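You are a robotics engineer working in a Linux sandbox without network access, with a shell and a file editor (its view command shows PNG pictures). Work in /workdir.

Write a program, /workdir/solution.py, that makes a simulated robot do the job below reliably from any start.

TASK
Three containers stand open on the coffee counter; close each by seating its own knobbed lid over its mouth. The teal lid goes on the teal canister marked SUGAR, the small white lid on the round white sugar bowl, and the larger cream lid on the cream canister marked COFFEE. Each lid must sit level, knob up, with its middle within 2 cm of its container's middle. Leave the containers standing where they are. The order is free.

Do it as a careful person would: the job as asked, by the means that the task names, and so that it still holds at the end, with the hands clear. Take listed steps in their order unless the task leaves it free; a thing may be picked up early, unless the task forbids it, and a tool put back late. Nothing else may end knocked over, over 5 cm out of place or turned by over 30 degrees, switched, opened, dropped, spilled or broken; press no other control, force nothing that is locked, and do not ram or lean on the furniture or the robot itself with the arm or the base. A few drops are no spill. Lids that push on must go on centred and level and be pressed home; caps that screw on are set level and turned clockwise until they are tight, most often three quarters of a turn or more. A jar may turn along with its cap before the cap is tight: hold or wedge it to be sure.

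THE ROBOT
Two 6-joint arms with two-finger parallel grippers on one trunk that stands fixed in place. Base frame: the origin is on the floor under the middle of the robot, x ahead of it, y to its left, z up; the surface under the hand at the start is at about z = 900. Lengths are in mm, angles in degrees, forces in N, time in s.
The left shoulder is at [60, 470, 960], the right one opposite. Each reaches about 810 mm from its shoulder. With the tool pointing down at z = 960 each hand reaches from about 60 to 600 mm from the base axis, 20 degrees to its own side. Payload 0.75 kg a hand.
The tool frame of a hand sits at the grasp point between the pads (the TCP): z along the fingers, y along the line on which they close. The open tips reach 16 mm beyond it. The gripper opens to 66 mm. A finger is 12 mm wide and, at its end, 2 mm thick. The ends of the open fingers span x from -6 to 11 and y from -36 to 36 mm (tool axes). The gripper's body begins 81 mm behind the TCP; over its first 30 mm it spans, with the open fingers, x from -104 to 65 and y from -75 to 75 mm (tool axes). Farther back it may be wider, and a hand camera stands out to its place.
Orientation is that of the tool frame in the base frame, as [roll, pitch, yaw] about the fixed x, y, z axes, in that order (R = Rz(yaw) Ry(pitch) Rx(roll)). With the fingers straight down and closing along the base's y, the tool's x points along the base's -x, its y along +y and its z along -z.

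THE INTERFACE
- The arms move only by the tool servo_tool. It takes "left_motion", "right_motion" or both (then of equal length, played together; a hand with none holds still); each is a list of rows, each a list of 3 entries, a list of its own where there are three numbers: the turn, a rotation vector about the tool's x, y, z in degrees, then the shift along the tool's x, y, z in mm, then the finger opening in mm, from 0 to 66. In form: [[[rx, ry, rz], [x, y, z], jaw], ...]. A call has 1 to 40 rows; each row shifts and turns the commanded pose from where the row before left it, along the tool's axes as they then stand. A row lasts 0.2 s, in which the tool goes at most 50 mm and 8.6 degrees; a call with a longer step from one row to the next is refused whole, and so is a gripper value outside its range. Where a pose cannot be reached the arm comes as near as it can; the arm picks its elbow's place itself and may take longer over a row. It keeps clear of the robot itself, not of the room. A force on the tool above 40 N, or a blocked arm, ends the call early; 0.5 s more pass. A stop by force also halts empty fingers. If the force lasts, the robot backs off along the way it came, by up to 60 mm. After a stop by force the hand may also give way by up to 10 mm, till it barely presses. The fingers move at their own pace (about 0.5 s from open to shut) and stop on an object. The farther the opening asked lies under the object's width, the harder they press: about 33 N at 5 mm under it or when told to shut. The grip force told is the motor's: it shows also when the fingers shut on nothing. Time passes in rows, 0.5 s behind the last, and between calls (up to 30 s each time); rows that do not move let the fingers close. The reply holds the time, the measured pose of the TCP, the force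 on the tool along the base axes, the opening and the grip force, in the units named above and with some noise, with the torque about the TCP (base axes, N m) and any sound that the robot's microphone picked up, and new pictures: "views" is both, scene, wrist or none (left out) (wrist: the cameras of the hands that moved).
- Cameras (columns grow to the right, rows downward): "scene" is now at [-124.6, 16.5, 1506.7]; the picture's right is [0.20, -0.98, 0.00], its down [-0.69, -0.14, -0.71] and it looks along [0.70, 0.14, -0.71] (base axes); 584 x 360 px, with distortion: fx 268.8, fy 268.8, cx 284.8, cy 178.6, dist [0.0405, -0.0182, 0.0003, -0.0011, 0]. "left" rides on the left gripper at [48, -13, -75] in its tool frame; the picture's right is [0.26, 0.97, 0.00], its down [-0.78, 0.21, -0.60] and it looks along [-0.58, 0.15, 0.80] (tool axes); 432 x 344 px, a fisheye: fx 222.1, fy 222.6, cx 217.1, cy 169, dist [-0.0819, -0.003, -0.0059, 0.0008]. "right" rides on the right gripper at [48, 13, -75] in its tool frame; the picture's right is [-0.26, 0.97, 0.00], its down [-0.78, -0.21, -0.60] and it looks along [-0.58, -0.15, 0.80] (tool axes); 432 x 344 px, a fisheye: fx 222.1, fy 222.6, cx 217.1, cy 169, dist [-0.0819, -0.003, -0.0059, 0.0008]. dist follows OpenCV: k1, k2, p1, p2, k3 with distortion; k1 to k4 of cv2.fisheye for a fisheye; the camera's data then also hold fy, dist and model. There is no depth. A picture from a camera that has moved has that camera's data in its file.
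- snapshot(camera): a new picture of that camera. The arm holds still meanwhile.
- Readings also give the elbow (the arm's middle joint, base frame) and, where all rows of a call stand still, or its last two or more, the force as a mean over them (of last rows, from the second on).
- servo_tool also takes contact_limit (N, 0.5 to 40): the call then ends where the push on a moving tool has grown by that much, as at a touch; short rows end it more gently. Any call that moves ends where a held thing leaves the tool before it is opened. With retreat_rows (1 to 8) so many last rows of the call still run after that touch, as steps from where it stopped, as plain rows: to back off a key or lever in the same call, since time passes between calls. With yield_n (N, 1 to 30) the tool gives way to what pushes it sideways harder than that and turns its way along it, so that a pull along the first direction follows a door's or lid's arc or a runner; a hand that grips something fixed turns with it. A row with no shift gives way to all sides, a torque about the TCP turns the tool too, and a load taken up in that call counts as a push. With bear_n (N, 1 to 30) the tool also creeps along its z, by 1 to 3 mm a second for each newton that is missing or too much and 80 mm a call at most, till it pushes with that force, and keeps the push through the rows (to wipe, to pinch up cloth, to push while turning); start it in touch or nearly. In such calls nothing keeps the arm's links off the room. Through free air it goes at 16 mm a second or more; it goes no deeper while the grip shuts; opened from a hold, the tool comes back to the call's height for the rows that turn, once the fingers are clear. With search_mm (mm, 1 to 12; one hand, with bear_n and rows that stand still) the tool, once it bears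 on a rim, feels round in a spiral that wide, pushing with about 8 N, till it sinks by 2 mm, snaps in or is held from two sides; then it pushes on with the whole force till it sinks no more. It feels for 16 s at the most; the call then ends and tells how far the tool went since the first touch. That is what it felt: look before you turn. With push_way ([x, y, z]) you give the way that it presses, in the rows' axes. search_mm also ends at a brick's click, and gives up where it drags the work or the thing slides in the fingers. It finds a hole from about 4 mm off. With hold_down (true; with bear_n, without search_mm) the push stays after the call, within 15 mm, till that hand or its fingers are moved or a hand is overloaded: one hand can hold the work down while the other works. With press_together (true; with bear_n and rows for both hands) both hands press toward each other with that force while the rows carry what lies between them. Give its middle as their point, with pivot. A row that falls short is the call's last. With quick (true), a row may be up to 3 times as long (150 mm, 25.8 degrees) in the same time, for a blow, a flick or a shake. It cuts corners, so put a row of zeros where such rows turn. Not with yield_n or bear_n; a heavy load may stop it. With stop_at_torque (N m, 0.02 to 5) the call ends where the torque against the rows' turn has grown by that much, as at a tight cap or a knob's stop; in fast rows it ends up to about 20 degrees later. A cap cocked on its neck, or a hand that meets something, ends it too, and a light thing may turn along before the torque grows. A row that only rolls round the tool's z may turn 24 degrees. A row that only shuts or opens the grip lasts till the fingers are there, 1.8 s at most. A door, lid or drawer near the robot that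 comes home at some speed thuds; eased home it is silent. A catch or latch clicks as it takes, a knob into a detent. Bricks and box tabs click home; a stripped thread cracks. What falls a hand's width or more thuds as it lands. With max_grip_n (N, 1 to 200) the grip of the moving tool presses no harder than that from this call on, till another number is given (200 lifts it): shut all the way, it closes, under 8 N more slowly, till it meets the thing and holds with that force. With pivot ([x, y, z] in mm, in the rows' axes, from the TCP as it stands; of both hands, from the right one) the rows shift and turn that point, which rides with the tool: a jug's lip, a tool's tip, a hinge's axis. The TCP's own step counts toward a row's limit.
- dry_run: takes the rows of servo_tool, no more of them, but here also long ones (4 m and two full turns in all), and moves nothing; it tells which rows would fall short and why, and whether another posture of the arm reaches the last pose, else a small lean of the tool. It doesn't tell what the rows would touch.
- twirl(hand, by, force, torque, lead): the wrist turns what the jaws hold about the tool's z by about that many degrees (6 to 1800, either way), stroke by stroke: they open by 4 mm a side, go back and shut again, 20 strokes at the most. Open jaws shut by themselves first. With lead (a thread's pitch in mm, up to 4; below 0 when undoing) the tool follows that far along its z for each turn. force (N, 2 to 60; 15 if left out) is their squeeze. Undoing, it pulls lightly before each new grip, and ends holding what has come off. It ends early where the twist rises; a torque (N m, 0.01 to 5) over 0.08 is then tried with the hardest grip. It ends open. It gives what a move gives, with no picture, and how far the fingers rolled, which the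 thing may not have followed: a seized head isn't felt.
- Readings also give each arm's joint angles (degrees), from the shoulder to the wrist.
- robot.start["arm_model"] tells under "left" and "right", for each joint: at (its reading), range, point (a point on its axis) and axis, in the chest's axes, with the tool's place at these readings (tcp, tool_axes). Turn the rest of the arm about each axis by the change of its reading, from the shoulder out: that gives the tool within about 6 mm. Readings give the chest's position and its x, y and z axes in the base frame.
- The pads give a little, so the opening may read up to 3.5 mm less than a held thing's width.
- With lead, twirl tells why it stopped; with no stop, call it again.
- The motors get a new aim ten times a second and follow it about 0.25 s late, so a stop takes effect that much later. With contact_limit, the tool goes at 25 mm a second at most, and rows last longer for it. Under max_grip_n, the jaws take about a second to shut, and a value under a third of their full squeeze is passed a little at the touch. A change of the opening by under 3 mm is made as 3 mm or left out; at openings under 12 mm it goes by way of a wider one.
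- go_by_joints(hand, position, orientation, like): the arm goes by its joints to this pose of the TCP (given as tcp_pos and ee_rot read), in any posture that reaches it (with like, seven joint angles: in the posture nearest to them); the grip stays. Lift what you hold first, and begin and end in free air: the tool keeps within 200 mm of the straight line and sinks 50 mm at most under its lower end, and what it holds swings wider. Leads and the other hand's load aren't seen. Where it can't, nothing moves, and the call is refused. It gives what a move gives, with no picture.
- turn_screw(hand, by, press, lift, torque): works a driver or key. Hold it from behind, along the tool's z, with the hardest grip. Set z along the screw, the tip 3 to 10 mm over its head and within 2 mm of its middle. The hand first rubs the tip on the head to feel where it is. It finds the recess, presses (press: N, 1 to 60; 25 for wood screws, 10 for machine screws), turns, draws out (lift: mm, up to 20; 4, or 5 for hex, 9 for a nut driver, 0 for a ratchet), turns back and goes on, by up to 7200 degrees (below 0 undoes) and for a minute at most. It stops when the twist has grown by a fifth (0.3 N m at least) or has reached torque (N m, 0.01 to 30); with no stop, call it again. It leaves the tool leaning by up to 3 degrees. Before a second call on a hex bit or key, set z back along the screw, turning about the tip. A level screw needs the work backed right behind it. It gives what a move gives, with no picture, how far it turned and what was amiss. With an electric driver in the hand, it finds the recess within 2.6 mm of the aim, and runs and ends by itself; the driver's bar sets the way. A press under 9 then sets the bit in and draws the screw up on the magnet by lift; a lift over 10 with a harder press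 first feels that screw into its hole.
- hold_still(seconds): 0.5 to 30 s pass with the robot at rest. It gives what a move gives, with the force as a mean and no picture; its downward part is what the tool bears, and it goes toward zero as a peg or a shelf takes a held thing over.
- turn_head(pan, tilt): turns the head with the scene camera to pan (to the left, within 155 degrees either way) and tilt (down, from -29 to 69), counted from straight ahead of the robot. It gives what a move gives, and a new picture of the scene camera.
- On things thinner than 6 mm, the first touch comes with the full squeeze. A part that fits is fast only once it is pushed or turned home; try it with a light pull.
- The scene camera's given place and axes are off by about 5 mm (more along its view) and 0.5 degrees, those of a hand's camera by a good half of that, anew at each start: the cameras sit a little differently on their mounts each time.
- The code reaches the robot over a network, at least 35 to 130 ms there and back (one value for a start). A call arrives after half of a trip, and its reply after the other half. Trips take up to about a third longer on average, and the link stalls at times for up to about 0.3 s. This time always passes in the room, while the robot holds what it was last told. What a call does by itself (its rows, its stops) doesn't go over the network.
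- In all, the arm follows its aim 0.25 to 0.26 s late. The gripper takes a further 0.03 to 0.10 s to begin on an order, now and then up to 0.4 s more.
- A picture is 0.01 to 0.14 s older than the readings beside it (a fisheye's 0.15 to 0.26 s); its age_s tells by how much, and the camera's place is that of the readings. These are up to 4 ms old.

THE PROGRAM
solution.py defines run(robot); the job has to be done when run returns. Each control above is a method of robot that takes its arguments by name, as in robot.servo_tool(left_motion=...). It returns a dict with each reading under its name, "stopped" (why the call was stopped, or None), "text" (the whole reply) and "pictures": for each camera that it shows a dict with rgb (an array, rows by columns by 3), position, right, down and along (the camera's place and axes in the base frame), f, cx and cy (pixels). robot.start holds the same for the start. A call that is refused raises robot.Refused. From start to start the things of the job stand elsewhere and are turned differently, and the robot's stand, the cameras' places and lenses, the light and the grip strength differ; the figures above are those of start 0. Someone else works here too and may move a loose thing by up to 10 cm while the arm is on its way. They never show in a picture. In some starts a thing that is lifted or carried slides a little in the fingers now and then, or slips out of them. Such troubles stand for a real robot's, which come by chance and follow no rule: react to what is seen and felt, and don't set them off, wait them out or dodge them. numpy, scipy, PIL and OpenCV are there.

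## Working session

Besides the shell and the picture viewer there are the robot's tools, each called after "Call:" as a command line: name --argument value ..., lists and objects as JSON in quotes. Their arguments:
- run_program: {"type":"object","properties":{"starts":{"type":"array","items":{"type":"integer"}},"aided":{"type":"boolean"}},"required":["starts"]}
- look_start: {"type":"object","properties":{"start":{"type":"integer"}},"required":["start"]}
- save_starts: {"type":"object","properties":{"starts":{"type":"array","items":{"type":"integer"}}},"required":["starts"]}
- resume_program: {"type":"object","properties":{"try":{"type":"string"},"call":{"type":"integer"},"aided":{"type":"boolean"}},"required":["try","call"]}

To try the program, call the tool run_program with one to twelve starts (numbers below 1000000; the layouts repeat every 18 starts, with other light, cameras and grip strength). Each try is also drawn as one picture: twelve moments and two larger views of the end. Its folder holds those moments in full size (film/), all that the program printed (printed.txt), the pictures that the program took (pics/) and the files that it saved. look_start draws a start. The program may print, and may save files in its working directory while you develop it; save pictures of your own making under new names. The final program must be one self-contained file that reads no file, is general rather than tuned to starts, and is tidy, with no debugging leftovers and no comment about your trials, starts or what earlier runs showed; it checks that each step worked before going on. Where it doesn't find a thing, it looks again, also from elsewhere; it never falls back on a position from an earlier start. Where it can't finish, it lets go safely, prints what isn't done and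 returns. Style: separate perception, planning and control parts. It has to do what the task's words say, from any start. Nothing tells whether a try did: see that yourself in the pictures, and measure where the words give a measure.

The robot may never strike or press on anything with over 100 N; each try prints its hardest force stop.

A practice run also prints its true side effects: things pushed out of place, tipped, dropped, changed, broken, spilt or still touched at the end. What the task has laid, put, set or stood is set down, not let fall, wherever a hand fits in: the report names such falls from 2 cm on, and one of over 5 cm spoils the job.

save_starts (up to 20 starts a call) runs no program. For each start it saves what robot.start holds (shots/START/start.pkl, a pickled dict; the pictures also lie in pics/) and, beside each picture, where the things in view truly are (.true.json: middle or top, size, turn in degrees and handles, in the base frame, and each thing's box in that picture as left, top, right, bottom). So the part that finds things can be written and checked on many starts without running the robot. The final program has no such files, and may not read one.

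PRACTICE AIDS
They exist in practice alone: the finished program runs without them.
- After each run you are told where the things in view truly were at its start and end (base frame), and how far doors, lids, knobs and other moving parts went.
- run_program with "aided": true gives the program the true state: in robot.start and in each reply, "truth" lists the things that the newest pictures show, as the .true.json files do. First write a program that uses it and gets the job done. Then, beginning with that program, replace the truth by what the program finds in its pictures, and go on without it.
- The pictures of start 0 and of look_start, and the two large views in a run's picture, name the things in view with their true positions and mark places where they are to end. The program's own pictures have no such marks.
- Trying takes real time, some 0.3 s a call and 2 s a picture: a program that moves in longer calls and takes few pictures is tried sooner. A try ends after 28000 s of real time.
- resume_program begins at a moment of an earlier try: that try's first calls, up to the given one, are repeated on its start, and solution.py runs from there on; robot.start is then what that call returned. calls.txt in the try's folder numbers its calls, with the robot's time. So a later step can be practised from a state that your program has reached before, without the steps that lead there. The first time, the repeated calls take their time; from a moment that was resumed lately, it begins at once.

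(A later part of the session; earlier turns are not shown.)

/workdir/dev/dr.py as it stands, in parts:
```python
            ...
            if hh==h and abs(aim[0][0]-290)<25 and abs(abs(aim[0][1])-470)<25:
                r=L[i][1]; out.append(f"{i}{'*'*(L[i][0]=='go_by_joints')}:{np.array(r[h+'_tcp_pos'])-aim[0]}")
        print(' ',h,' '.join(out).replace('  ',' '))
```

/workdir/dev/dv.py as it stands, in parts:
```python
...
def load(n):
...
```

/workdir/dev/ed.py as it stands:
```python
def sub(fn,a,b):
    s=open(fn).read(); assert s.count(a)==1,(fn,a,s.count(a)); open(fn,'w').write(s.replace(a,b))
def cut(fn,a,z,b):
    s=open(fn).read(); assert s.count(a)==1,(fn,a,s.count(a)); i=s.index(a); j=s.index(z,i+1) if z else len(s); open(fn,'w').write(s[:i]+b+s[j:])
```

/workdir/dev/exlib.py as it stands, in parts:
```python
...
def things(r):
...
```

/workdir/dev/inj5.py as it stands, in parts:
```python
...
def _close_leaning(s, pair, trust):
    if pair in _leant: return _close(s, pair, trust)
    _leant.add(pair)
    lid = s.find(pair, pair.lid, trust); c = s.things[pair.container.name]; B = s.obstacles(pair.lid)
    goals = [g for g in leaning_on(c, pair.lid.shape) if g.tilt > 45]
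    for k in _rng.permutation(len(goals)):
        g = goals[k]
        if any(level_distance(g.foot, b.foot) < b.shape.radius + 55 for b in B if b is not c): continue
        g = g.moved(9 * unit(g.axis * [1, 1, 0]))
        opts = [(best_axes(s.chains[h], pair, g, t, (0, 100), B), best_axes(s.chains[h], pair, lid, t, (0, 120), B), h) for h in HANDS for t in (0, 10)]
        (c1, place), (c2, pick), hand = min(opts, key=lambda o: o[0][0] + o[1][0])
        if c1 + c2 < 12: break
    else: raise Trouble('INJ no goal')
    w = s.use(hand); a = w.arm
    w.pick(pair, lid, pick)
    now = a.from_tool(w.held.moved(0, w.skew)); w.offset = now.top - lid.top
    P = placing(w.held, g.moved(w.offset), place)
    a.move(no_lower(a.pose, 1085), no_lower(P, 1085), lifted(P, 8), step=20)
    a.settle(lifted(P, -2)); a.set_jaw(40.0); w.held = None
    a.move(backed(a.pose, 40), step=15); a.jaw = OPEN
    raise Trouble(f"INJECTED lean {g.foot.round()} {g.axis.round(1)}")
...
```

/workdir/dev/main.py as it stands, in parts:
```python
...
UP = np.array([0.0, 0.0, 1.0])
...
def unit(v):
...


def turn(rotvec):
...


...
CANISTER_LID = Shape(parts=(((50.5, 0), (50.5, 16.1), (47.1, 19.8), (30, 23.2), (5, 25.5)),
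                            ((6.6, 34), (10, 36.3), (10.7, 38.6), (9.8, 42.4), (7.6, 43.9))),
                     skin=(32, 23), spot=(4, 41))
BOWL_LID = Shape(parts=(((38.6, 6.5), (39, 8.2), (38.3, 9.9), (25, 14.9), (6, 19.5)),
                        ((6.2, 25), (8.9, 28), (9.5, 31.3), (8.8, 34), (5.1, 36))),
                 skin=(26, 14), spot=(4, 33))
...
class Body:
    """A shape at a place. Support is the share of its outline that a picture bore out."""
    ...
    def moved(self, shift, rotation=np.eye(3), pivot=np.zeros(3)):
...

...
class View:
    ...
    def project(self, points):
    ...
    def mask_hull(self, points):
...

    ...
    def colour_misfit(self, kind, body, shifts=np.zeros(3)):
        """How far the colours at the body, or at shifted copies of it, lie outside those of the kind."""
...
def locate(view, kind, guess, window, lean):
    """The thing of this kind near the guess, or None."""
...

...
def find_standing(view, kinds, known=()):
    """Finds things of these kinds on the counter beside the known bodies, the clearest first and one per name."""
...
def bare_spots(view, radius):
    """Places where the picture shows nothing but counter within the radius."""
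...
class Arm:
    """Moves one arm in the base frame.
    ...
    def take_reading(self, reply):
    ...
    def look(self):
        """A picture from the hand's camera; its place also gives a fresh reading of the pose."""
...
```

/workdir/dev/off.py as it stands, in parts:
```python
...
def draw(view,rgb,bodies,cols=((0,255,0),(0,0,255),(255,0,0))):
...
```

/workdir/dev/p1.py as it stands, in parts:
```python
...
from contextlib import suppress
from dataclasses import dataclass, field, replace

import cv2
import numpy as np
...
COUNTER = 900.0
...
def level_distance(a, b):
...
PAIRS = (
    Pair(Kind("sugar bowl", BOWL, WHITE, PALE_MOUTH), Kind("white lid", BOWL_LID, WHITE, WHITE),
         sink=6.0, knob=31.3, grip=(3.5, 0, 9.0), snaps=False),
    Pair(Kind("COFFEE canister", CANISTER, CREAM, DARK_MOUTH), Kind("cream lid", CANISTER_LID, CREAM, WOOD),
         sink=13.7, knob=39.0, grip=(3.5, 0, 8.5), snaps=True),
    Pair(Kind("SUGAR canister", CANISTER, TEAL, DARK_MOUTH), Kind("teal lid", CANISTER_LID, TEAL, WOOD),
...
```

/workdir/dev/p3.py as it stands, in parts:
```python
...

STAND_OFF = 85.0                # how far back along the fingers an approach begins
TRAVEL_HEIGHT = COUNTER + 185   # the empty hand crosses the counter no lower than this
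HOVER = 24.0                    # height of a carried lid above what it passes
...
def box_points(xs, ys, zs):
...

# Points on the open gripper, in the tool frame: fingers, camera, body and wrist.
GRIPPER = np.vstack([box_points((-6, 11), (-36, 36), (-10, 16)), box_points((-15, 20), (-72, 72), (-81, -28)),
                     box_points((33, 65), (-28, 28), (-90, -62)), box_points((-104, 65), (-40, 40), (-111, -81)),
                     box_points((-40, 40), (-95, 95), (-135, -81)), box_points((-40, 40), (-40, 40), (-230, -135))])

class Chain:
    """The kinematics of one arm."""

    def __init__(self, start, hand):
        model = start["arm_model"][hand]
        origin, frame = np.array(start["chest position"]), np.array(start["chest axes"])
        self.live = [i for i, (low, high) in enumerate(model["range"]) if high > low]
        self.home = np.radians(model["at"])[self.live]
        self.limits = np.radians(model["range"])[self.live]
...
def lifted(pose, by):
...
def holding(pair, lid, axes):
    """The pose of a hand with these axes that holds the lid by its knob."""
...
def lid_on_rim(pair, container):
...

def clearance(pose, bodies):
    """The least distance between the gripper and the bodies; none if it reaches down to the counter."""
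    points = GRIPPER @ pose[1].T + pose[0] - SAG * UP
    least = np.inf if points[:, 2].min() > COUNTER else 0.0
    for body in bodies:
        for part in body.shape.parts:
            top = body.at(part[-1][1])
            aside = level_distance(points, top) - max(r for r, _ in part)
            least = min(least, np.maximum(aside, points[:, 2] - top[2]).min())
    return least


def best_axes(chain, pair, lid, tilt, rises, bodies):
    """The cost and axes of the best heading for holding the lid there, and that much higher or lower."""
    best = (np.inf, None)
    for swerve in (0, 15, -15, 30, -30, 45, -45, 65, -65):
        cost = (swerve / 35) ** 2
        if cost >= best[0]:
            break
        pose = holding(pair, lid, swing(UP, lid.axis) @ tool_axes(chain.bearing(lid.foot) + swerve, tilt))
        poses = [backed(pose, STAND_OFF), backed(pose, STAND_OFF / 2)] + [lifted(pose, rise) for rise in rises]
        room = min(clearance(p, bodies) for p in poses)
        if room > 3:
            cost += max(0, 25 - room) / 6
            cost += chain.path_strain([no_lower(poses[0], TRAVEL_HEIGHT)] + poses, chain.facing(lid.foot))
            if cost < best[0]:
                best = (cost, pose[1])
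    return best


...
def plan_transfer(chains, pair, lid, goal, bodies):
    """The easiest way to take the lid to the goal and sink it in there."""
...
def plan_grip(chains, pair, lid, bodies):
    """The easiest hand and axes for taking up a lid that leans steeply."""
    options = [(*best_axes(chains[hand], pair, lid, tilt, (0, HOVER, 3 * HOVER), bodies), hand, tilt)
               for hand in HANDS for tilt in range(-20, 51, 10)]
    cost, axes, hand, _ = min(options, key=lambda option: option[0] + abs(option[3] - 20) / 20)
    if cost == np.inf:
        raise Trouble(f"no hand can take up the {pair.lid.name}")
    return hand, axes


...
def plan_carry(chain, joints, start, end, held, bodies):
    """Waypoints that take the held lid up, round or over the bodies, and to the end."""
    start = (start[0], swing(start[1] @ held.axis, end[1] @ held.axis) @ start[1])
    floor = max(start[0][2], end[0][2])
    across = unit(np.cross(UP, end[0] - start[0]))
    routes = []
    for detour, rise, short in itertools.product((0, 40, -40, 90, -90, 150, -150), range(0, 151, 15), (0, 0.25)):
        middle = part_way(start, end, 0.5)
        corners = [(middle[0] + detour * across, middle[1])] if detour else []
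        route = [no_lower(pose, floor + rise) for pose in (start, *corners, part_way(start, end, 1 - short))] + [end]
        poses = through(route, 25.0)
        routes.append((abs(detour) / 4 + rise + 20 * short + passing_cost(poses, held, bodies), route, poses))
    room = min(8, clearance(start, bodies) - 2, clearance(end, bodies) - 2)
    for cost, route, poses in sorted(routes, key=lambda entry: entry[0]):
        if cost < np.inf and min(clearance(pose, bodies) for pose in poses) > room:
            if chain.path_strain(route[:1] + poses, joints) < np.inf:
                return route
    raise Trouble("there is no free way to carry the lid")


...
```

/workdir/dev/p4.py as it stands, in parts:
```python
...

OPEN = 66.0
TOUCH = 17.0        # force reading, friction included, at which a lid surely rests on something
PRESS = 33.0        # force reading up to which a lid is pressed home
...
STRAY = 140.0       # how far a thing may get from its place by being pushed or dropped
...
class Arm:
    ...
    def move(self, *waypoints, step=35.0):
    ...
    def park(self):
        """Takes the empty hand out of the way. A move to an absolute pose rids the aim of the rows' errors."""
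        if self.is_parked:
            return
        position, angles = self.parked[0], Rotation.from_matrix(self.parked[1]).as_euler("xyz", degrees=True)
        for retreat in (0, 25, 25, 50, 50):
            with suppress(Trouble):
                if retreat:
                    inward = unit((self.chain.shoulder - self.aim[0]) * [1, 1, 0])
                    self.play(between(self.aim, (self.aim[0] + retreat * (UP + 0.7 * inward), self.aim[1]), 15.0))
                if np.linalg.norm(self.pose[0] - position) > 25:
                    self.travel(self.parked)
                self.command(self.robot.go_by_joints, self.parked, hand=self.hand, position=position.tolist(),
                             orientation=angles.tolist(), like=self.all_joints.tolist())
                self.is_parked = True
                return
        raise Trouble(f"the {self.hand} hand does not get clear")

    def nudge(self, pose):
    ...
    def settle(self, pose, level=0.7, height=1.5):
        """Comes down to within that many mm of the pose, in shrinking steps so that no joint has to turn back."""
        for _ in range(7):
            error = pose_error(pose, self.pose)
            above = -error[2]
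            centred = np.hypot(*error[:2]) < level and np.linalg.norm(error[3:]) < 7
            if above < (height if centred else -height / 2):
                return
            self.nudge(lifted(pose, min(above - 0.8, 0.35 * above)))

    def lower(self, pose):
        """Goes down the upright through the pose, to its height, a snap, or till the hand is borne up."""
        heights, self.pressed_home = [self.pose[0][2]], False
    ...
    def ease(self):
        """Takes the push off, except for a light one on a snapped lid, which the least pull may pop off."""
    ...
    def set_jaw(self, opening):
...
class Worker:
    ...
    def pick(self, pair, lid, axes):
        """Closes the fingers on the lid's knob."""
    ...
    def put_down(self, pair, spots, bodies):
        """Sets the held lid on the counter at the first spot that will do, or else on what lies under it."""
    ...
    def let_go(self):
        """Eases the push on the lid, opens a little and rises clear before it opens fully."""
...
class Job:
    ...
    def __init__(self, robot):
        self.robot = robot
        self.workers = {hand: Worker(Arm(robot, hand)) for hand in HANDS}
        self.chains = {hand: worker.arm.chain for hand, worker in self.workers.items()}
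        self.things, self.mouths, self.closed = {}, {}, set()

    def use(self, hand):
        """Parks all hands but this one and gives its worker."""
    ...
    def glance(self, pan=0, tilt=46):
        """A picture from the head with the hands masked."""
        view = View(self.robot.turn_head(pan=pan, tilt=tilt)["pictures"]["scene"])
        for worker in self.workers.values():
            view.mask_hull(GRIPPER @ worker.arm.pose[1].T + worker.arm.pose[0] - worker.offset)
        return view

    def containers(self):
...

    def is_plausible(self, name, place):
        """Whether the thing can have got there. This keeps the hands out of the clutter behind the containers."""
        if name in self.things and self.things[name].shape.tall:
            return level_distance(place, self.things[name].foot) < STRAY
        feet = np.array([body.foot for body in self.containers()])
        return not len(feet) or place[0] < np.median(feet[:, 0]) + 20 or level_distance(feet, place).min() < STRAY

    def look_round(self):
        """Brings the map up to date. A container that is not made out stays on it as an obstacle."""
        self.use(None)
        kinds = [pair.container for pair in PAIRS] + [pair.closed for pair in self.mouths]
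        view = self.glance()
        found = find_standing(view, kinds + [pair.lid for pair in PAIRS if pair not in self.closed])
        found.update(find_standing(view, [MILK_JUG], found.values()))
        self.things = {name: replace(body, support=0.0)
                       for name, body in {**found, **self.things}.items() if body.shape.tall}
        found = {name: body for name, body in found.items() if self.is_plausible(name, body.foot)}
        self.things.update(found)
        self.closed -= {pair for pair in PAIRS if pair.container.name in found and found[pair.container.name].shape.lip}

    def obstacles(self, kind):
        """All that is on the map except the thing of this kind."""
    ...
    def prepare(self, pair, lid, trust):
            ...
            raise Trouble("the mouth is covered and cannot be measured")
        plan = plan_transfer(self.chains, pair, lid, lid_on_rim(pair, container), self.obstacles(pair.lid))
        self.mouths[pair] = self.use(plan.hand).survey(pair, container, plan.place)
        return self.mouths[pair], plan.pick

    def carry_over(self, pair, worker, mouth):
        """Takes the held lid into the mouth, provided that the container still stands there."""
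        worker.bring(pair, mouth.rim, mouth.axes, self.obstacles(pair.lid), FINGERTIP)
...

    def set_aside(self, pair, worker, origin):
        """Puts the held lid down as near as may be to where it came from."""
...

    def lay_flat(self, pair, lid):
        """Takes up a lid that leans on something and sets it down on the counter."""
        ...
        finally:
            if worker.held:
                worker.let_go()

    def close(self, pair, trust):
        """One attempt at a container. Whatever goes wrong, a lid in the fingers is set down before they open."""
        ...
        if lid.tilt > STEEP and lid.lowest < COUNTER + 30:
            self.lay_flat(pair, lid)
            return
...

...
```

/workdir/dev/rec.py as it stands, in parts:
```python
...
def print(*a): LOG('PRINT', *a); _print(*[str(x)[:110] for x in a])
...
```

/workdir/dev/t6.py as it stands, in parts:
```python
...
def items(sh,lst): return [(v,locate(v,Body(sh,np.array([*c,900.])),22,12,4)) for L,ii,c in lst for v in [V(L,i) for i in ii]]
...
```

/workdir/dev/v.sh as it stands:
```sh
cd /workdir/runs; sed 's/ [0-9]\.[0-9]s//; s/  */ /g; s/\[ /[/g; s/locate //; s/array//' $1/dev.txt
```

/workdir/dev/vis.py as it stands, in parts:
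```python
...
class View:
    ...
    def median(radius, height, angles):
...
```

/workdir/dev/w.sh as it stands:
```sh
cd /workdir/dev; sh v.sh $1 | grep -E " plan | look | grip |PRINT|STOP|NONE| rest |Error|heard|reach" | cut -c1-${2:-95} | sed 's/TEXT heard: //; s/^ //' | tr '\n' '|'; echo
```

```bash
cd /workdir/dev; cat > e_v3b.py <<'EOF'
from ed import *
sub('p1.py','from dataclasses import dataclass, field, replace\n','from dataclasses import dataclass, field, replace\nfrom functools import cache\n')
sub('p4.py','OPEN = 66.0\n','')
sub('p3.py','STAND_OFF = 85.0 ','OPEN, NARROW = 66.0, 36.0       # finger openings: the usual one, and one for tight places\nSTAND_OFF = 85.0 ')
cut('p3.py','# Points on the open gripper','class Chain','''@cache
def gripper_points(opening):
    """Points on the gripper, in the tool frame: fingers, camera, body and wrist."""
    tips, knuckles = opening / 2 + 3, opening / 2 + 39
    return np.vstack([box_points(*box) for box in (
        ((-6, 11), (-tips, tips), (-10, 16)), ((-15, 20), (-knuckles, knuckles), (-81, -28)),
        ((33, 65), (-28, 28), (-90, -62)), ((-104, 65), (-40, 40), (-111, -81)),
        ((-40, 40), (-95, 95), (-135, -81)), ((-40, 40), (-40, 40), (-230, -135)))])


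''')
sub('p3.py','def clearance(pose, bodies):','def clearance(pose, bodies, opening=OPEN):')
sub('p3.py','points = GRIPPER @ pose[1].T','points = gripper_points(opening) @ pose[1].T')
sub('p3.py','def best_axes(chain, pair, lid, tilt, rises, bodies):','def best_axes(chain, pair, lid, tilt, rises, bodies, opening=OPEN):')
sub('p3.py','room = min(clearance(p, bodies) for p in poses)','room = min(clearance(p, bodies, opening) for p in poses)')
sub('p3.py','''for taking up a lid that leans steeply."""
    options = [(*best_axes(chains[hand], pair, lid, tilt, (0, HOVER, 3 * HOVER), bodies), hand, tilt)
               for hand in HANDS for tilt in range(-20, 51, 10)]''','''for just taking up a lid, with narrow fingers."""
    options = [(*best_axes(chains[hand], pair, lid, tilt, (0, HOVER, 3 * HOVER), bodies, NARROW), hand, tilt)
               for hand in HANDS for tilt in range(-20, 56, 5)]''')
sub('p4.py','view.mask_hull(GRIPPER @ worker','view.mask_hull(gripper_points(OPEN) @ worker')
sub('p4.py','''            if above < (height if centred else -height / 2):
                return
            self.nudge(lifted(pose, min(above - 0.8, 0.35 * above)))
''','''            if above < (height if centred else -height / 2):
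                return
            self.nudge(lifted(pose, min(above - 0.8, 0.35 * above)))
            if self.force[2] > TOUCH:
                return
''')
sub('p4.py','''        self.things, self.mouths, self.closed = {}, {}, set()
''','''        self.things, self.mouths, self.closed, self.overview = {}, {}, set(), None
''')
sub('p4.py','''        view = self.glance()
        found = find_standing(view, kinds''','''        view = self.overview = self.glance()
        found = find_standing(view, kinds''')
cut('p4.py','    def set_aside(','    def close(','''    def set_aside(self, pair, worker, origin, back=True):
        """Puts the held lid back where it came from, or else on a free spot near there."""
        kinds = [other.container for other in PAIRS if other not in self.closed]
        bodies = self.obstacles(pair.lid) + list(find_standing(self.glance(), kinds).values())
        spots = [origin] if back and origin[2] < COUNTER + 15 else []
        for margin in (30, 12, 2):
            bare = bare_spots(self.overview, pair.lid.shape.radius + margin)
            spots += [spot for spot in bare[np.argsort(level_distance(bare, origin))] if self.is_in_front(spot)]
        worker.put_down(pair, spots, bodies)

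    def lay_free(self, pair, lid):
        """Takes up a lid that leans on something or is hemmed in, and lays it flat on a free spot."""
        hand, axes = plan_grip(self.chains, pair, lid, self.obstacles(pair.lid))
        worker = self.use(hand)
        worker.arm.jaw = NARROW
        try:
            worker.pick(pair, lid, axes)
            self.set_aside(pair, worker, lid.foot, back=False)
        finally:
            worker.let_go()

''')
cut('p4.py','    def is_plausible(','    def look_round','''    def is_in_front(self, place):
        """Whether the place is short of the clutter behind the containers."""
        return not self.containers() or place[0] < np.median([body.foot[0] for body in self.containers()]) + 20

    def is_plausible(self, name, place):
        """Whether the thing can have got there."""
        if name in self.things and self.things[name].shape.tall:
            return level_distance(place, self.things[name].foot) < STRAY
        return self.is_in_front(place) or any(level_distance(body.foot, place) < STRAY for body in self.containers())

''')
sub('p4.py','self.lay_flat(pair, lid)','self.lay_free(pair, lid)')
sub('p4.py','''        plan = plan_transfer(self.chains, pair, lid, lid_on_rim(pair, container), self.obstacles(pair.lid))
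''','''        try:
            plan = plan_transfer(self.chains, pair, lid, lid_on_rim(pair, container), self.obstacles(pair.lid))
        except Trouble:
            self.lay_free(pair, lid)
            raise
''')
EOF
python3 e_v3b.py; grep -n "def let_go" -A14 p4.py
```

```text
310:    def let_go(self):
311-        """Eases the push on the lid, opens a little and rises clear before it opens fully."""
312-        arm = self.arm
313-        with suppress(Trouble):
314-            arm.ease()
315-        self.held = None
316-        try:
317-            arm.set_jaw(min(OPEN, arm.gap + 10))
318-            arm.move(lifted(arm.pose, 25), step=12)
319-        finally:
320-            arm.jaw = OPEN
321-
322-    def inspect(self, pair, mouth):
323-        """Checks from close by that the lid sits level, centred and all the way down."""
324-        self.arm.move(lifted(holding(pair, mouth.rim, mouth.axes), 25), step=12)
```

```bash
cd /workdir/dev; cat > e_v3c.py <<'EOF'
from ed import *
cut('p4.py','    def let_go(self):','    def inspect','''    def let_go(self):
        """Eases the push on a held lid, opens a little and rises clear."""
        arm = self.arm
        if self.held is None:
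            return
        with suppress(Trouble):
            arm.ease()
        self.held = None
        arm.set_jaw(min(OPEN, arm.gap + 10))
        arm.move(lifted(arm.pose, 25), step=12)

''')
sub('p4.py','''        self.arm.move(lifted(holding(pair, mouth.rim, mouth.axes), 25), step=12)''','''        self.arm.jaw = OPEN
        self.arm.move(lifted(holding(pair, mouth.rim, mouth.axes), 25), step=12)''')
sub('p4.py','''            if worker.held:
                worker.let_go()
''','''            worker.let_go()
''')
sub('p4.py','                self.is_parked = True\n','                self.is_parked, self.jaw = True, OPEN\n')
sub('p3.py','room = min(8, clearance(start, bodies) - 2, clearance(end, bodies) - 2)','room = min(10, clearance(start, bodies, NARROW), clearance(end, bodies, NARROW)) - 2')
sub('p3.py','min(clearance(pose, bodies) for pose in poses) > room','min(clearance(pose, bodies, NARROW) for pose in poses) > room')
sub('inj5.py',"g = g.moved(9 * unit(g.axis * [1, 1, 0]))","out = unit(g.axis * [1, 1, 0]); g = g.moved(9 * out) if pair.snaps else g.moved(-3 * out, turn(0.12 * np.cross(UP, out)), g.foot)")
sub('inj5.py',"for t in (0, 10)]","for t in (-10, 0, 10)]")
EOF
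python3 e_v3c.py; sh build.sh inj5.py; awk 'length>120{print FILENAME": "FNR}' p[1-4].py; cat >> t14.py <<'EOF'
import time; t=time.time(); print(plan_grip(ch,pair,l,ob),time.time()-t)
EOF
python3 t14.py | tail -3; sed -i "s/^V=.*/V={'now':variant([])}/" t13.py; OMP_NUM_THREADS=1 python3 t13.py
```

```text
('right', array([[-1.,  0.,  0.],
       [ 0.,  1., -0.],
       [-0., -0., -1.]])) 0.5770528316497803
[(('cream lid', 'n'), 75), (('teal lid', 'n'), 75), (('white lid', 'n'), 180), (('white lid', 'now', 'direct'), 14), (('white lid', 'now', 'none'), 6)]
```

Call:
run_program --starts '[9,14,1]' --aided true

```text
start 9: the program ran to its end; ended at 694 s after 388 calls; force stops 0; side effects: none; picture: runs/035_start9/film.png
truly, at the start (base frame, mm): lid middle [320.0, 200.0, 922.0], turned -90.0 degrees; canister middle [363.0, -6.0, 945.0], turned 58.0 degrees; sugar bowl lid middle [283.0, -169.0, 918.0], turned -122.0 degrees; sugar bowl middle [498.0, -55.0, 932.0], turned -171.0 degrees; lid middle [320.0, -300.0, 922.0], turned -90.0 degrees; canister middle [485.0, -198.0, 945.0], turned 156.0 degrees; milk jug middle [515.0, 236.0, 955.0], turned -118.0 degrees; bar cloth middle [568.0, -353.0, 901.0], its own corners [[489.0, -268.0, 901.0], [484.0, -427.0, 901.0], [643.0, -434.0, 903.0], [648.0, -275.0, 901.0]], 100% lying open; steam wand middle [657.0, 253.0, 1097.0], turned to -0.0 degrees (shut 0.0, open 45.0); two-cup button middle [649.0, 274.0, 1180.0], slid to -0.0 (shut 0.0, open 2.0); blue latte cup middle [526.0, 384.0, 932.0], turned 110.0 degrees; one-cup button middle [649.0, 305.0, 1180.0], slid to -0.0 (shut 0.0, open 2.0)
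truly, at the end (base frame, mm): lid middle [374.0, -7.0, 998.0], turned -106.0 degrees; canister middle [374.0, -7.0, 945.0], turned 57.0 degrees; sugar bowl lid middle [509.0, -43.0, 976.0], turned 5.0 degrees; sugar bowl middle [509.0, -43.0, 932.0], turned -169.0 degrees; lid middle [489.0, -201.0, 998.0], turned -112.0 degrees; canister middle [489.0, -201.0, 945.0], turned 155.0 degrees; blue latte cup middle [526.0, 384.0, 932.0], turned 110.0 degrees; grind button middle [646.0, 424.0, 1168.0], slid to -0.0 (shut 0.0, open 2.0); milk jug middle [515.0, 236.0, 955.0], turned -118.0 degrees; dose dial middle [643.0, 381.0, 1176.0], turned to 60.0 degrees (shut 0.0, open 60.0); power button middle [652.0, 424.0, 1192.0], slid to -0.0 (shut 0.0, open 2.0); bar cloth middle [570.0, -358.0, 901.0], its own corners [[486.0, -280.0, 901.0], [491.0, -439.0, 901.0], [650.0, -435.0, 903.0], [644.0, -276.0, 901.0]], 100% lying open; program button middle [649.0, 336.0, 1180.0], slid to -0.0 (shut 0.0, open 2.0); one-cup button middle [649.0, 305.0, 1180.0], slid to -0.0 (shut 0.0, open 2.0); portafilter middle [635.0, 336.0, 1104.0], turned -104.0 degrees; two-cup button middle [649.0, 274.0, 1180.0], slid to -0.0 (shut 0.0, open 2.0)
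truly, parts that move: steam wand turns from 0 (shut) to 45 (open) degrees: -0 at the start, -0 to -0 on the way, -0 at the end; two-cup button slides from 0 (shut) to 2 (open) mm: -0 at the start, -0 to -0 on the way, -0 at the end; one-cup button slides from 0 (shut) to 2 (open) mm: -0 at the start, -0 to -0 on the way, -0 at the end; grind button slides from 0 (shut) to 2 (open) mm: -0 at the start, -0 to -0 on the way, -0 at the end; dose dial turns from 0 (shut) to 60 (open) degrees: 60 at the start, 60 to 60 on the way, 60 at the end; power button slides from 0 (shut) to 2 (open) mm: -0 at the start, -0 to -0 on the way, -0 at the end; program button slides from 0 (shut) to 2 (open) mm: -0 at the start, -0 to -0 on the way, -0 at the end; steam dial turns from 0 (shut) to 60 (open) degrees: 0 at the start, 0 to 0 on the way, 0 at the end
sugar bowl: INJECTED lean [463. -85. 932.] [-0.7 -0.5  0.5]
sugar bowl: the fingers do not get round the knob
sugar bowl: no hand can take the white lid to its place
COFFEE canister: INJECTED lean [ 487. -273.  941.] [-0.1 -0.8  0.6]
SUGAR canister: the left hand fell short

start 14: the program ran to its end; ended at 504 s after 271 calls; force stops 0; side effects: none; picture: runs/035_start14/film.png
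truly, at the start (base frame, mm): lid middle [370.0, 200.0, 922.0], turned -90.0 degrees; canister middle [401.0, 51.0, 945.0], turned -172.0 degrees; sugar bowl lid middle [327.0, -67.0, 918.0], turned -155.0 degrees; sugar bowl middle [555.0, -27.0, 932.0], turned -142.0 degrees; lid middle [370.0, -300.0, 922.0], turned -90.0 degrees; canister middle [509.0, -201.0, 945.0], turned -149.0 degrees; milk jug middle [565.0, 237.0, 955.0], turned -118.0 degrees; bar cloth middle [618.0, -353.0, 901.0], its own corners [[539.0, -268.0, 901.0], [534.0, -427.0, 901.0], [693.0, -434.0, 903.0], [698.0, -275.0, 901.0]], 100% lying open
truly, at the end (base frame, mm): lid middle [405.0, 52.0, 997.0], turned -125.0 degrees; canister middle [405.0, 52.0, 945.0], turned -172.0 degrees; sugar bowl lid middle [559.0, -24.0, 976.0], turned -160.0 degrees; sugar bowl middle [558.0, -25.0, 932.0], turned -141.0 degrees; lid middle [513.0, -202.0, 998.0], turned -96.0 degrees; canister middle [513.0, -202.0, 945.0], turned -148.0 degrees; blue latte cup middle [576.0, 384.0, 932.0], turned 110.0 degrees; milk jug middle [565.0, 237.0, 955.0], turned -118.0 degrees; grind button middle [696.0, 424.0, 1168.0], slid to -0.0 (shut 0.0, open 2.0); dose dial middle [693.0, 381.0, 1176.0], turned to 60.0 degrees (shut 0.0, open 60.0); bar cloth middle [618.0, -353.0, 901.0], its own corners [[539.0, -268.0, 901.0], [534.0, -427.0, 901.0], [693.0, -434.0, 903.0], [698.0, -275.0, 901.0]], 100% lying open; power button middle [702.0, 424.0, 1192.0], slid to -0.0 (shut 0.0, open 2.0); program button middle [699.0, 336.0, 1180.0], slid to -0.0 (shut 0.0, open 2.0); one-cup button middle [699.0, 305.0, 1180.0], slid to -0.0 (shut 0.0, open 2.0); top coffee cabinet drawer middle [505.0, 300.0,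 771.0], slid to 0.0 (shut 0.0, open 475.0)
truly, parts that move: grind button slides from 0 (shut) to 2 (open) mm: -0 at the start, -0 to -0 on the way, -0 at the end; dose dial turns from 0 (shut) to 60 (open) degrees: 60 at the start, 60 to 60 on the way, 60 at the end; power button slides from 0 (shut) to 2 (open) mm: -0 at the start, -0 to -0 on the way, -0 at the end; program button slides from 0 (shut) to 2 (open) mm: -0 at the start, -0 to -0 on the way, -0 at the end; one-cup button slides from 0 (shut) to 2 (open) mm: -0 at the start, -0 to -0 on the way, -0 at the end; top coffee cabinet drawer slides from 0 (shut) to 475 (open) mm: 0 at the start, 0 to 0 on the way, 0 at the end; steam wand turns from 0 (shut) to 45 (open) degrees: -0 at the start, -0 to -0 on the way, -0 at the end; two-cup button slides from 0 (shut) to 2 (open) mm: -0 at the start, -0 to -0 on the way, -0 at the end
sugar bowl: the right hand fell short
sugar bowl: the white lid is not where it was
COFFEE canister: INJECTED lean [ 412. -198.  941.] [-0.8  0.   0.6]
SUGAR canister: INJECTED lean [381. 130. 941.] [-0.1  0.8  0.6]

start 1: the program ran to its end; ended at 400 s after 221 calls; force stops 0; side effects: none; picture: runs/035_start1/film.png
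truly, at the start (base frame, mm): lid middle [370.0, 250.0, 922.0], turned -90.0 degrees; canister middle [564.0, 130.0, 945.0], turned 5.0 degrees; sugar bowl lid middle [334.0, 51.0, 918.0], turned 53.0 degrees; sugar bowl middle [465.0, -14.0, 932.0], turned -147.0 degrees; lid middle [370.0, -250.0, 922.0], turned -90.0 degrees; canister middle [502.0, -152.0, 945.0], turned 174.0 degrees; milk jug middle [565.0, 287.0, 955.0], turned -118.0 degrees
truly, at the end (base frame, mm): lid middle [569.0, 133.0, 997.0], turned -97.0 degrees; canister middle [569.0, 133.0, 945.0], turned 3.0 degrees; sugar bowl lid middle [466.0, -16.0, 976.0], turned 52.0 degrees; sugar bowl middle [465.0, -15.0, 932.0], turned -147.0 degrees; lid middle [504.0, -150.0, 998.0], turned -128.0 degrees; canister middle [504.0, -150.0, 945.0], turned 174.0 degrees; blue latte cup middle [576.0, 434.0, 932.0], turned 110.0 degrees; milk jug middle [565.0, 287.0, 955.0], turned -118.0 degrees; dose dial middle [693.0, 431.0, 1176.0], turned to 60.0 degrees (shut 0.0, open 60.0); grind button middle [696.0, 474.0, 1168.0], slid to -0.0 (shut 0.0, open 2.0); power button middle [702.0, 474.0, 1192.0], slid to -0.0 (shut 0.0, open 2.0); program button middle [699.0, 386.0, 1180.0], slid to -0.0 (shut 0.0, open 2.0); one-cup button middle [699.0, 355.0, 1180.0], slid to -0.0 (shut 0.0, open 2.0); top coffee cabinet drawer middle [505.0, 350.0, 771.0], slid to 0.0 (shut 0.0, open 475.0); two-cup button middle [699.0, 324.0, 1180.0], slid to -0.0 (shut 0.0, open 2.0); bar cloth middle [635.0, -319.0, 901.0], its own corners [[546.0, -247.0, 901.0], [562.0, -404.0, 901.0], [720.0, -390.0, 903.0], [703.0, -232.0, 901.0]], 100% lying open
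truly, parts that move: dose dial turns from 0 (shut) to 60 (open) degrees: 60 at the start, 60 to 60 on the way, 60 at the end; grind button slides from 0 (shut) to 2 (open) mm: -0 at the start, -0 to -0 on the way, -0 at the end; power button slides from 0 (shut) to 2 (open) mm: -0 at the start, -0 to -0 on the way, -0 at the end; program button slides from 0 (shut) to 2 (open) mm: -0 at the start, -0 to -0 on the way, -0 at the end; one-cup button slides from 0 (shut) to 2 (open) mm: -0 at the start, -0 to -0 on the way, -0 at the end; two-cup button slides from 0 (shut) to 2 (open) mm: -0 at the start, -0 to -0 on the way, -0 at the end; top coffee cabinet drawer slides from 0 (shut) to 475 (open) mm: 0 at the start, 0 to 0 on the way, 0 at the end; steam wand turns from 0 (shut) to 45 (open) degrees: -0 at the start, -0 to -0 on the way, -0 at the end
sugar bowl: the white lid is not where it was
COFFEE canister: INJECTED lean [ 505. -237.  941.] [ 0.1 -0.8  0.6]
SUGAR canister: INJECTED lean [483. 125. 941.] [-0.8  0.   0.6]
```

```bash
cd /workdir/dev; for s in 9 14 1; do sh w.sh 035_start$s 70; echo; done; sh v.sh 035_start9 | awk '$1>=22 && $1<=75' | cut -c1-130 | grep -v -E "lower|settle|move|milk"
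```

```text
28 PRINT sugar bowl: INJECTED lean [463. -85. 932.] [-0.7 -0.5 0.5]|31 look right [474. -108. 900.] 0 20|35 look left [513. -48. 900.] 0 35|39 grip right [466. -95. 924.] 20 40 [153. 45. 159.]|73 PRINT sugar bowl: the fingers do not get round the knob|76 look right [453. -93. 900.] 0 20|80 look left [520. -40. 900.] 0 35|84 grip right [453. -93. 900.] 0 15 [180. 15. 179.]|116 rest [320. -160. 900.]|132 PRINT sugar bowl: no hand can take the white lid to its place|135 look right [321. -162. 900.] 0 20|139 look left [520. -40. 900.] 0 35|143 plan white lid ('right', 36, 2.0, [-15, 0]) t 270.60|206 PRINT COFFEE canister: INJECTED lean [487. -273. 941.] [-0.1 -0.8 |209 look right [503. -299. 900.] 0 20|213 look right [496. -192. 900.] 0 20|217 plan cream lid ('right', 30, 0.7, [30, 0]) t 401.10|261 snap|289 TEXT left hand out of reach, approached as far as the arm can: row|289 PRINT SUGAR canister: the left hand fell short|294 look left [315. 35. 933.] 51 35|298 grip left [305. 20. 940.] 50 20 [129. 50. 87.]|312 rest [340. 240. 900.]|332 look left [341. 238. 900.] 0 20|336 look left [383. -4. 900.] 0 35|340 plan teal lid ('left', 30, 0.0, [0, 0]) t 619.70|376 snap|

28 TEXT right hand out of reach, approached as far as the arm can: ro|28 PRINT sugar bowl: the right hand fell short|31 look right [461. -73. 900.] 0 20|35 look right [541. -28. 900.] 0 35|39 grip right [461. -73. 900.] 0 20 [180. 20. -135.]|43 white lid NONE [475.9 -74. 896.1] true [417.0, -82.0, 918.0] 0|46 PRINT sugar bowl: the white lid is not where it was|49 look right [405. -82. 900.] 0 20|53 look left [541. -28. 900.] 0 35|57 plan white lid ('right', 42, 2.1, [-15, -15]) t 139.20|123 PRINT COFFEE canister: INJECTED lean [412. -198. 941.] [-0.8 0. 0.|126 look right [377. -199. 900.] 0 20|130 look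 right [496. -199. 900.] 0 20|134 plan cream lid ('right', 30, 0.0, [0, 0]) t 275.10|173 snap|204 PRINT SUGAR canister: INJECTED lean [381. 130. 941.] [-0.1 0.8 0.6|207 look left [407. 158. 900.] 0 20|211 look left [389. 48. 900.] 0 20|215 plan teal lid ('left', 36, 1.0, [0, 0]) t 418.10|254 snap|

9 white lid NONE [343. 52.4 892.2] true [383.0, 75.0, 918.0] 0|9 PRINT sugar bowl: the white lid is not where it was|12 look left [384. 72. 900.] 0 20|16 look left [464. -19. 900.] 0 35|20 plan white lid ('left', 36, 0.5, [0, 0]) t 55.60|81 PRINT COFFEE canister: INJECTED lean [505. -237. 941.] [0.1 -0.8 0|84 look right [515. -252. 900.] 0 20|88 look right [497. -155. 900.] 0 20|92 plan cream lid ('right', 30, 1.7, [45, 0]) t 186.30|130 snap|158 PRINT SUGAR canister: INJECTED lean [483. 125. 941.] [-0.8 0. 0.6]|161 look left [460. 151. 900.] 0 20|165 look left [568. 125. 900.] 0 35|169 plan teal lid ('left', 36, 0.7, [15, 0]) t 322.70|204 snap|

 28 PRINT sugar bowl: INJECTED lean [463. -85. 932.] [-0.7 -0.5 0.5]
 31 found SUGAR c [374. -2.] 0.92; teal li [331. 202.] 0.86; COFFEE [496. -192.] 0.79; cream l [329. -292.] 0.75; sugar b [513. -4
 31 look right [474. -108. 900.] 0 20
 33 white lid [467.4 -98.4 923.1] d [-8.9 12.3 23.5] ax [-12.9 -17.8] 0.82 true [449.0, -106.0, 936.0] 47
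 35 look left [513. -48. 900.] 0 35
 37 sugar bowl [515.2 -59.5 902.9] d [2.2 -11.9 2.9] ax [-3.7 0.2] 0.75 true [502.0, -51.0, 932.0] 0
 39 grip right [466. -95. 924.] 20 40 [153. 45. 159.]
 41 white lid [452.7 -76.2 921.7] d [-7. 28.1 0.2] ax [-13.5 -30. ] 0.60 true [449.0, -106.0, 936.0] 47
 43 white lid [455.9 -75.5 919.3] d [6.2 -3.3 -1.3] ax [-17.2 -32.4] 0.61 true [451.0, -104.0, 936.0] 45
 46 white lid [442.3 -79.6 911.5] d [-13.3 -4.8 -7.5] ax [-13. -30.5] 0.52 true [447.0, -108.0, 918.0] 0
 49 white lid [441.9 -78.6 907.8] d [0. 1.2 -4.1] ax [-16. -33.7] 0.53 true [447.0, -108.0, 918.0] 0
 51 white lid [445.9 -81.4 900.2] d [3.5 -2.3 -7.6] ax [-9.8 -35.3] 0.54 true [447.0, -108.0, 918.0] 0
 54 white lid [448.9 -77. 908.7] d [3.5 3.4 8.8] ax [-16.2 -36.8] 0.54 true [446.0, -108.0, 918.0] 0
 62 white lid [452.1 -74. 907.2] d [3.3 2.9 -1.5] ax [-20.2 -30.6] 0.55 true [446.0, -108.0, 918.0] 0
 64 white lid [444.4 -83.3 905.6] d [-7.9 -8.6 -1.9] ax [-18.9 -26.9] 0.55 true [446.0, -108.0, 918.0] 0
 67 white lid [450.8 -76. 906. ] d [6.3 7.3 0.5] ax [-17.8 -27.7] 0.55 true [446.0, -108.0, 918.0] 0
 73 white lid [438.7 -65.9 905.8] d [-11.4 9.6 -0.2] ax [-9.2 -29.7] 0.55 true [440.0, -98.0, 918.0] 0
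 73 PRINT sugar bowl: the fingers do not get round the knob
```

```bash
cd /workdir/dev; cat > t15.py <<'EOF'
from off import *
from main import *
import re,collections
S=collections.defaultdict(list)
for f in sorted(glob.glob('../runs/01[1-9]*/dev.txt')+glob.glob('../runs/0[23]*/dev.txt')):
    for l in open(f):
        m=re.search(r'locate (\w+ \w+) .* (\d\.\d\d) \d+\.\ds',l)
        if m and 'knob' not in l: S[m.group(1)].append((float(m.group(2)),f.split('/')[2],l.split()[0]))
for k,v in S.items(): v.sort(); print(k,len(v),np.percentile([x[0] for x in v],[10,50])*100,[f'{x[0]} {x[1][:3]}_{x[1][9:]}:{x[2]}' for x in v if x[0]<0.7 and x[1]!='035_start9'])
L=pickle.load(open('../runs/035_start9/log.pkl','rb'))
class R:
    start=L[0][1]
    def snapshot(camera): return L[n][1]
a=Arm(R,'right'); T=[]; kind=PAIRS[0].lid
for n,g in ((33,[476.3,-110.7,900]),(41,[459.7,-104,921])):
    a.take_reading(L[n-1][1]); v=a.look(); b=Body(BOWL_LID,np.array(g)); B=[]
    for it in range(3):
        b=locate(v,kind,b,55 if it==0 else 25,21); print(b.foot,b.tilt,b.support); B.append(b)
    p=(v.project(b.top)*1.5).astype(int); im=draw(v,np.asarray(L[n][1]['pictures']['right']['rgb']),B[::2]); T.append(cv2.resize(im[0:240,max(0,p[0]-140):][:,:280],None,fx=2,fy=2))
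cv2.imwrite('mo.png',np.hstack(T))
EOF
python3 t15.py
```

```text
sugar bowl 202 [74. 79.] ['0.65 015_0:44', '0.65 024_0:13', '0.66 015_0:40', '0.67 015_0:12', '0.67 024_0:9', '0.68 024_0:45', '0.69 013_8:7', '0.69 014_26:7', '0.69 023_0:12', '0.69 032_9:368']
white lid 343 [74. 84.] ['0.57 011_10:21', '0.62 011_10:18', '0.66 027_2032:23', '0.67 011_10:13', '0.68 012_13:45', '0.68 024_0:83', '0.69 013_13:46', '0.69 015_0:94', '0.69 024_16:22']
COFFEE canister 154 [83. 90.] ['0.6 011_6:514', '0.67 011_6:516']
cream lid 363 [74. 80.] ['0.5 015_1:169', '0.54 032_9:109', '0.55 011_6:149', '0.57 023_0:261', '0.57 023_1021:232', '0.58 023_1021:413', '0.6 032_9:105', '0.68 014_26:80', '0.68 015_1:178', '0.69 014_44:66', '0.69 024_1021:101', '0.69 024_1021:126']
SUGAR canister 175 [80.4 84. ] []
teal lid 366 [84. 91.] ['0.58 023_0:801']
[467.5 -98.4 923. ] 22.695321882301517 0.821227758174268
[469.2 -97.3 921.7] 45.745844168948786 0.8586380219886905
[469.2 -97.3 921.7] 45.75983166526632 0.8592235583458181
[435.6 -91.8 921.4] 7.736259244464601 0.5664368370729008
[435.6 -91.8 921.4] 7.738831328288781 0.5661695741807106
[466.5 -71.3 945.4] 19.098015635397307 0.5693681072583866
```

View /workdir/dev/mo.png

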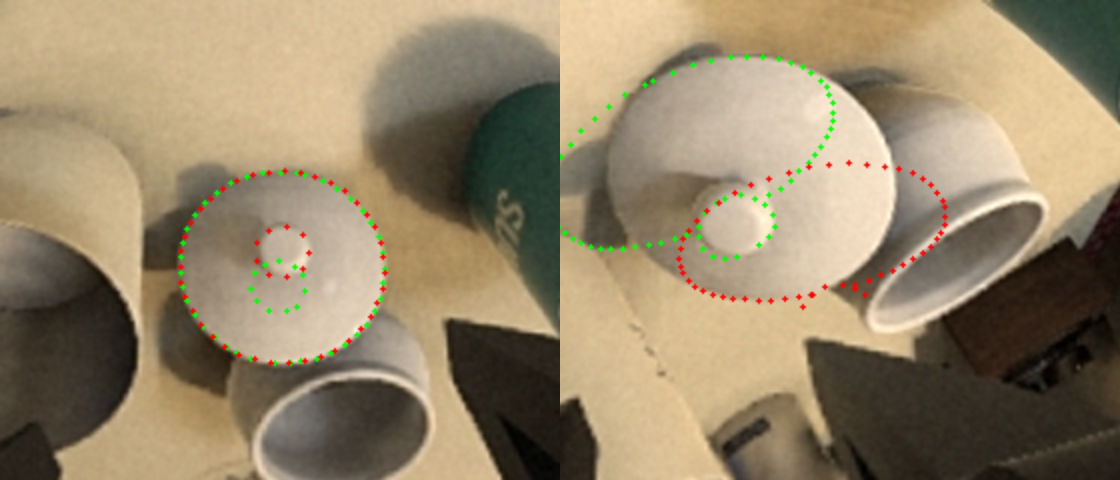

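```bash
cd /workdir/dev; sh v.sh 032_start9 | awk '$1>=98 && $1<=116' | grep "cream lid" | cut -c1-150; sh v.sh 011_start10 | awk '$1>=13 && $1<=24' | grep "white lid" | cut -c1-150;  for x in 015_start1:169 023_start0:261 023_start1021:232 023_start1021:413 023_start0:801; do sh v.sh ${x%:*} | awk -v n=${x#*:} '$1==n' | grep " lid \[" | cut -c1-140; done; python3 - <<'EOF'
from off import *
from main import *
T=[]
for d,h,ns in (('032_start9','right',(102,105,109)),):
  L=pickle.load(open(f'../runs/{d}/log.pkl','rb')); F=pickle.load(open(f'../runs/{d}/fits.pkl','rb'))
  class R:
    start=L[0][1]
    def snapshot(camera): return L[n][1]
  a=Arm(R,h)
  for f in F:
    n=f[0]
    if 100<n<110 and f[4]:
        a.take_reading(L[n-1][1]); v=a.look(); T.append(draw(v,np.asarray(L[n][1]['pictures'][h]['rgb']),[Body(CANISTER_LID,*f[4])])[:300,110:520])
cv2.imwrite('mo.png',np.hstack(T))
EOF
```

```text
100 cream lid [529.2 -295.2 889.4] d [-5.5 -12.1 -12.6] ax [-0.1 4.5] 0.85 true [530.0, -291.0, 923.0] 1
102 cream lid [527.5 -291.8 893.5] d [-1.5 -1. 0.9] ax [-1.2 4.2] 0.81 true [530.0, -291.0, 923.0] 1
105 cream lid [527.1 -290.9 893.7] d [-0.2 0. 0.1] ax [-1.7 3.7] 0.60 true [530.0, -291.0, 923.0] 1
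109 cream lid [527. -290.3 894.1] d [0.2 0. 0.5] ax [-1.6 3.8] 0.54 true [530.0, -291.0, 923.0] 1
111 cream lid [525.9 -290.6 893.9] d [-0.6 -1.2 0.3] ax [-0.9 3.8] 0.90 true [529.0, -292.0, 923.0] 0 | knob [4. -0.4 6.9] gap 19.4
113 cream lid [526.8 -287.8 1012.3] d [-1.2 0.1 0.2] ax [-0.8 -0.6] 0.87 true [528.0, -291.0, 1041.0] 3 | knob [4.6 -0.6 6.1] gap 19.3
115 cream lid [483.9 -190.9 1012.9] d [-0.1 -0.1 0.2] ax [-1.1 -1.2] 0.86 true [484.0, -198.0, 1034.0] 2 | knob [4.2 -0.8 6.2] gap 19.3
 13 white lid [286. 85. 892.1] d [-1.4 -0.3 -2. ] ax [1.1 -1.8] 0.67 true [280.0, 79.0, 918.0] 0
 15 white lid [286.2 85.3 895. ] d [-0.8 1.9 1.1] ax [1.2 -2.1] 0.76 true [280.0, 79.0, 918.0] 0
 18 white lid [286.3 85.3 895.1] d [-0.2 0.4 0.1] ax [1.1 -2.4] 0.62 true [280.0, 79.0, 918.0] 0
 21 white lid [286. 84.9 895.3] d [-0.4 -0. 0.2] ax [1. -2.4] 0.57 true [280.0, 79.0, 918.0] 0
 23 white lid [287. 85.4 895.4] d [0.5 0.2 0.2] ax [1.5 -2.1] 0.89 true [281.0, 80.0, 918.0] 0 | knob [2.9 0.9 8.5] gap 18.6
169 cream lid [555.9 419.7 904.2] d [55. 5.4 9.3] ax [0.2 -12.9] 0.50 true [370.0, 250.0, 922.0] 0
261 cream lid [579.6 -133.6 971.8] d [9.9 18.8 -0.9] ax [0.4 -7.4] 0.57 true [582.0, -129.0, 998.0] 0
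232 cream lid [523.5 -228.2 975.4] d [20.2 1.8 2. ] ax [-2.7 -2.7] 0.57 true [523.0, -225.0, 998.0] 0
413 cream lid [705.6 -230.5 899.2] d [47.5 31.3 0.1] ax [12.4 5.1] 0.58 true [548.0, -229.0, 998.0] 0
801 teal lid [473.7 146.5 974.6] d [12.5 -15.3 1.3] ax [-0.1 6.4] 0.58 true [477.0, 139.0, 998.0] 0
```

View /workdir/dev/mo.png

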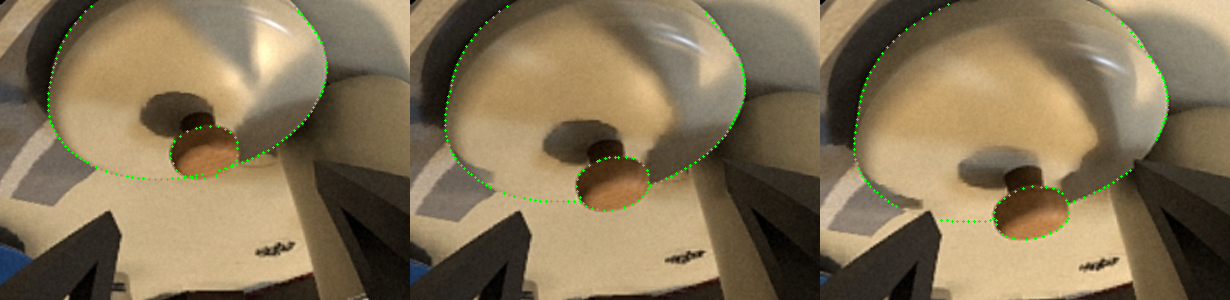

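```bash
cd /workdir/dev; cat > t16.py <<'EOF'
from off import *
from main import *
import collections
from multiprocessing import Pool
K={k.name:k for p in PAIRS for k in (p.lid,p.container)}
def job(f):
  L=pickle.load(open(f.replace('fits','log'),'rb')); F=pickle.load(open(f,'rb')); N=[0]
  class R:
    start=L[0][1]
    def snapshot(camera): return L[N[0]][1]
  if 'left' not in R.start.get('pictures',{}): return []
  A={h:Arm(R,h) for h in HANDS}; o=[]
  for x in F:
    n=N[0]=x[0]
    if not x[4] or x[5][:1]==('held',) or x[1] not in K: continue
    h=list(L[n][1]['pictures'])[0]; m=n
    while h+'_tcp_pos' not in L[m][1]: m-=1
    A[h].take_reading(L[m][1]); v=A[h].look(); b=Body(K[x[1]].shape,*x[4]); mis=float(v.colour_misfit(K[x[1]],b))
    o.append((x[1],x[5][0],b.support+2*mis,mis,f.split('/')[2].replace('_start','_')+f':{n}'))
  return o
with Pool(8) as p: O=sum(p.map(job,sorted(glob.glob('../runs/01[2-9]*/fits.pkl')+glob.glob('../runs/0[23]*/fits.pkl'))),[])
for k in K:
  for nm,sel in (('near',lambda w:w<=16),('far',lambda w:w>16)):
    v=sorted([o for o in O if o[0]==k and sel(o[1])],key=lambda o:o[2]); m=sorted(o[3] for o in v)
    print(k,nm,len(v),'mis',np.round(m[-3:],2).tolist(),' '.join(f'{o[2]:.2f}@{o[4]}' for o in v if o[2]<0.69))
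EOF
OMP_NUM_THREADS=1 python3 t16.py
```

```text
white lid near 217 mis [0.0, 0.0, 0.02] 0.52@035_9:46 0.53@035_9:49 0.54@035_9:54 0.54@035_9:51 0.55@035_9:73 0.55@035_9:67 0.55@035_9:64 0.55@035_9:62 0.61@035_9:43 0.66@027_2032:23 0.68@024_0:83 0.68@012_13:45 0.69@013_13:46
white lid far 92 mis [0.0, 0.0, 0.0] 0.60@035_9:41
sugar bowl near 98 mis [0.0, 0.0, 0.0] 0.65@024_0:13 0.65@015_0:44 0.66@015_0:40 0.67@015_0:12 0.67@024_0:9 0.68@024_0:45
sugar bowl far 78 mis [0.0, 0.0, 0.0] 
cream lid near 225 mis [0.07, 0.11, 0.14] 0.57@023_1021:232 0.57@023_0:261 0.68@014_26:80 0.69@014_44:66
cream lid far 92 mis [0.0, 0.0, 0.0] 0.50@015_1:169 0.58@023_1021:413 0.68@015_1:178 0.69@024_1021:101
COFFEE canister near 80 mis [0.0, 0.0, 0.0] 
COFFEE canister far 48 mis [0.0, 0.0, 0.0] 
teal lid near 227 mis [0.07, 0.08, 0.08] 0.58@023_0:801
teal lid far 94 mis [0.0, 0.0, 0.0] 
SUGAR canister near 88 mis [0.0, 0.0, 0.02] 
SUGAR canister far 57 mis [0.0, 0.0, 0.0] 
```

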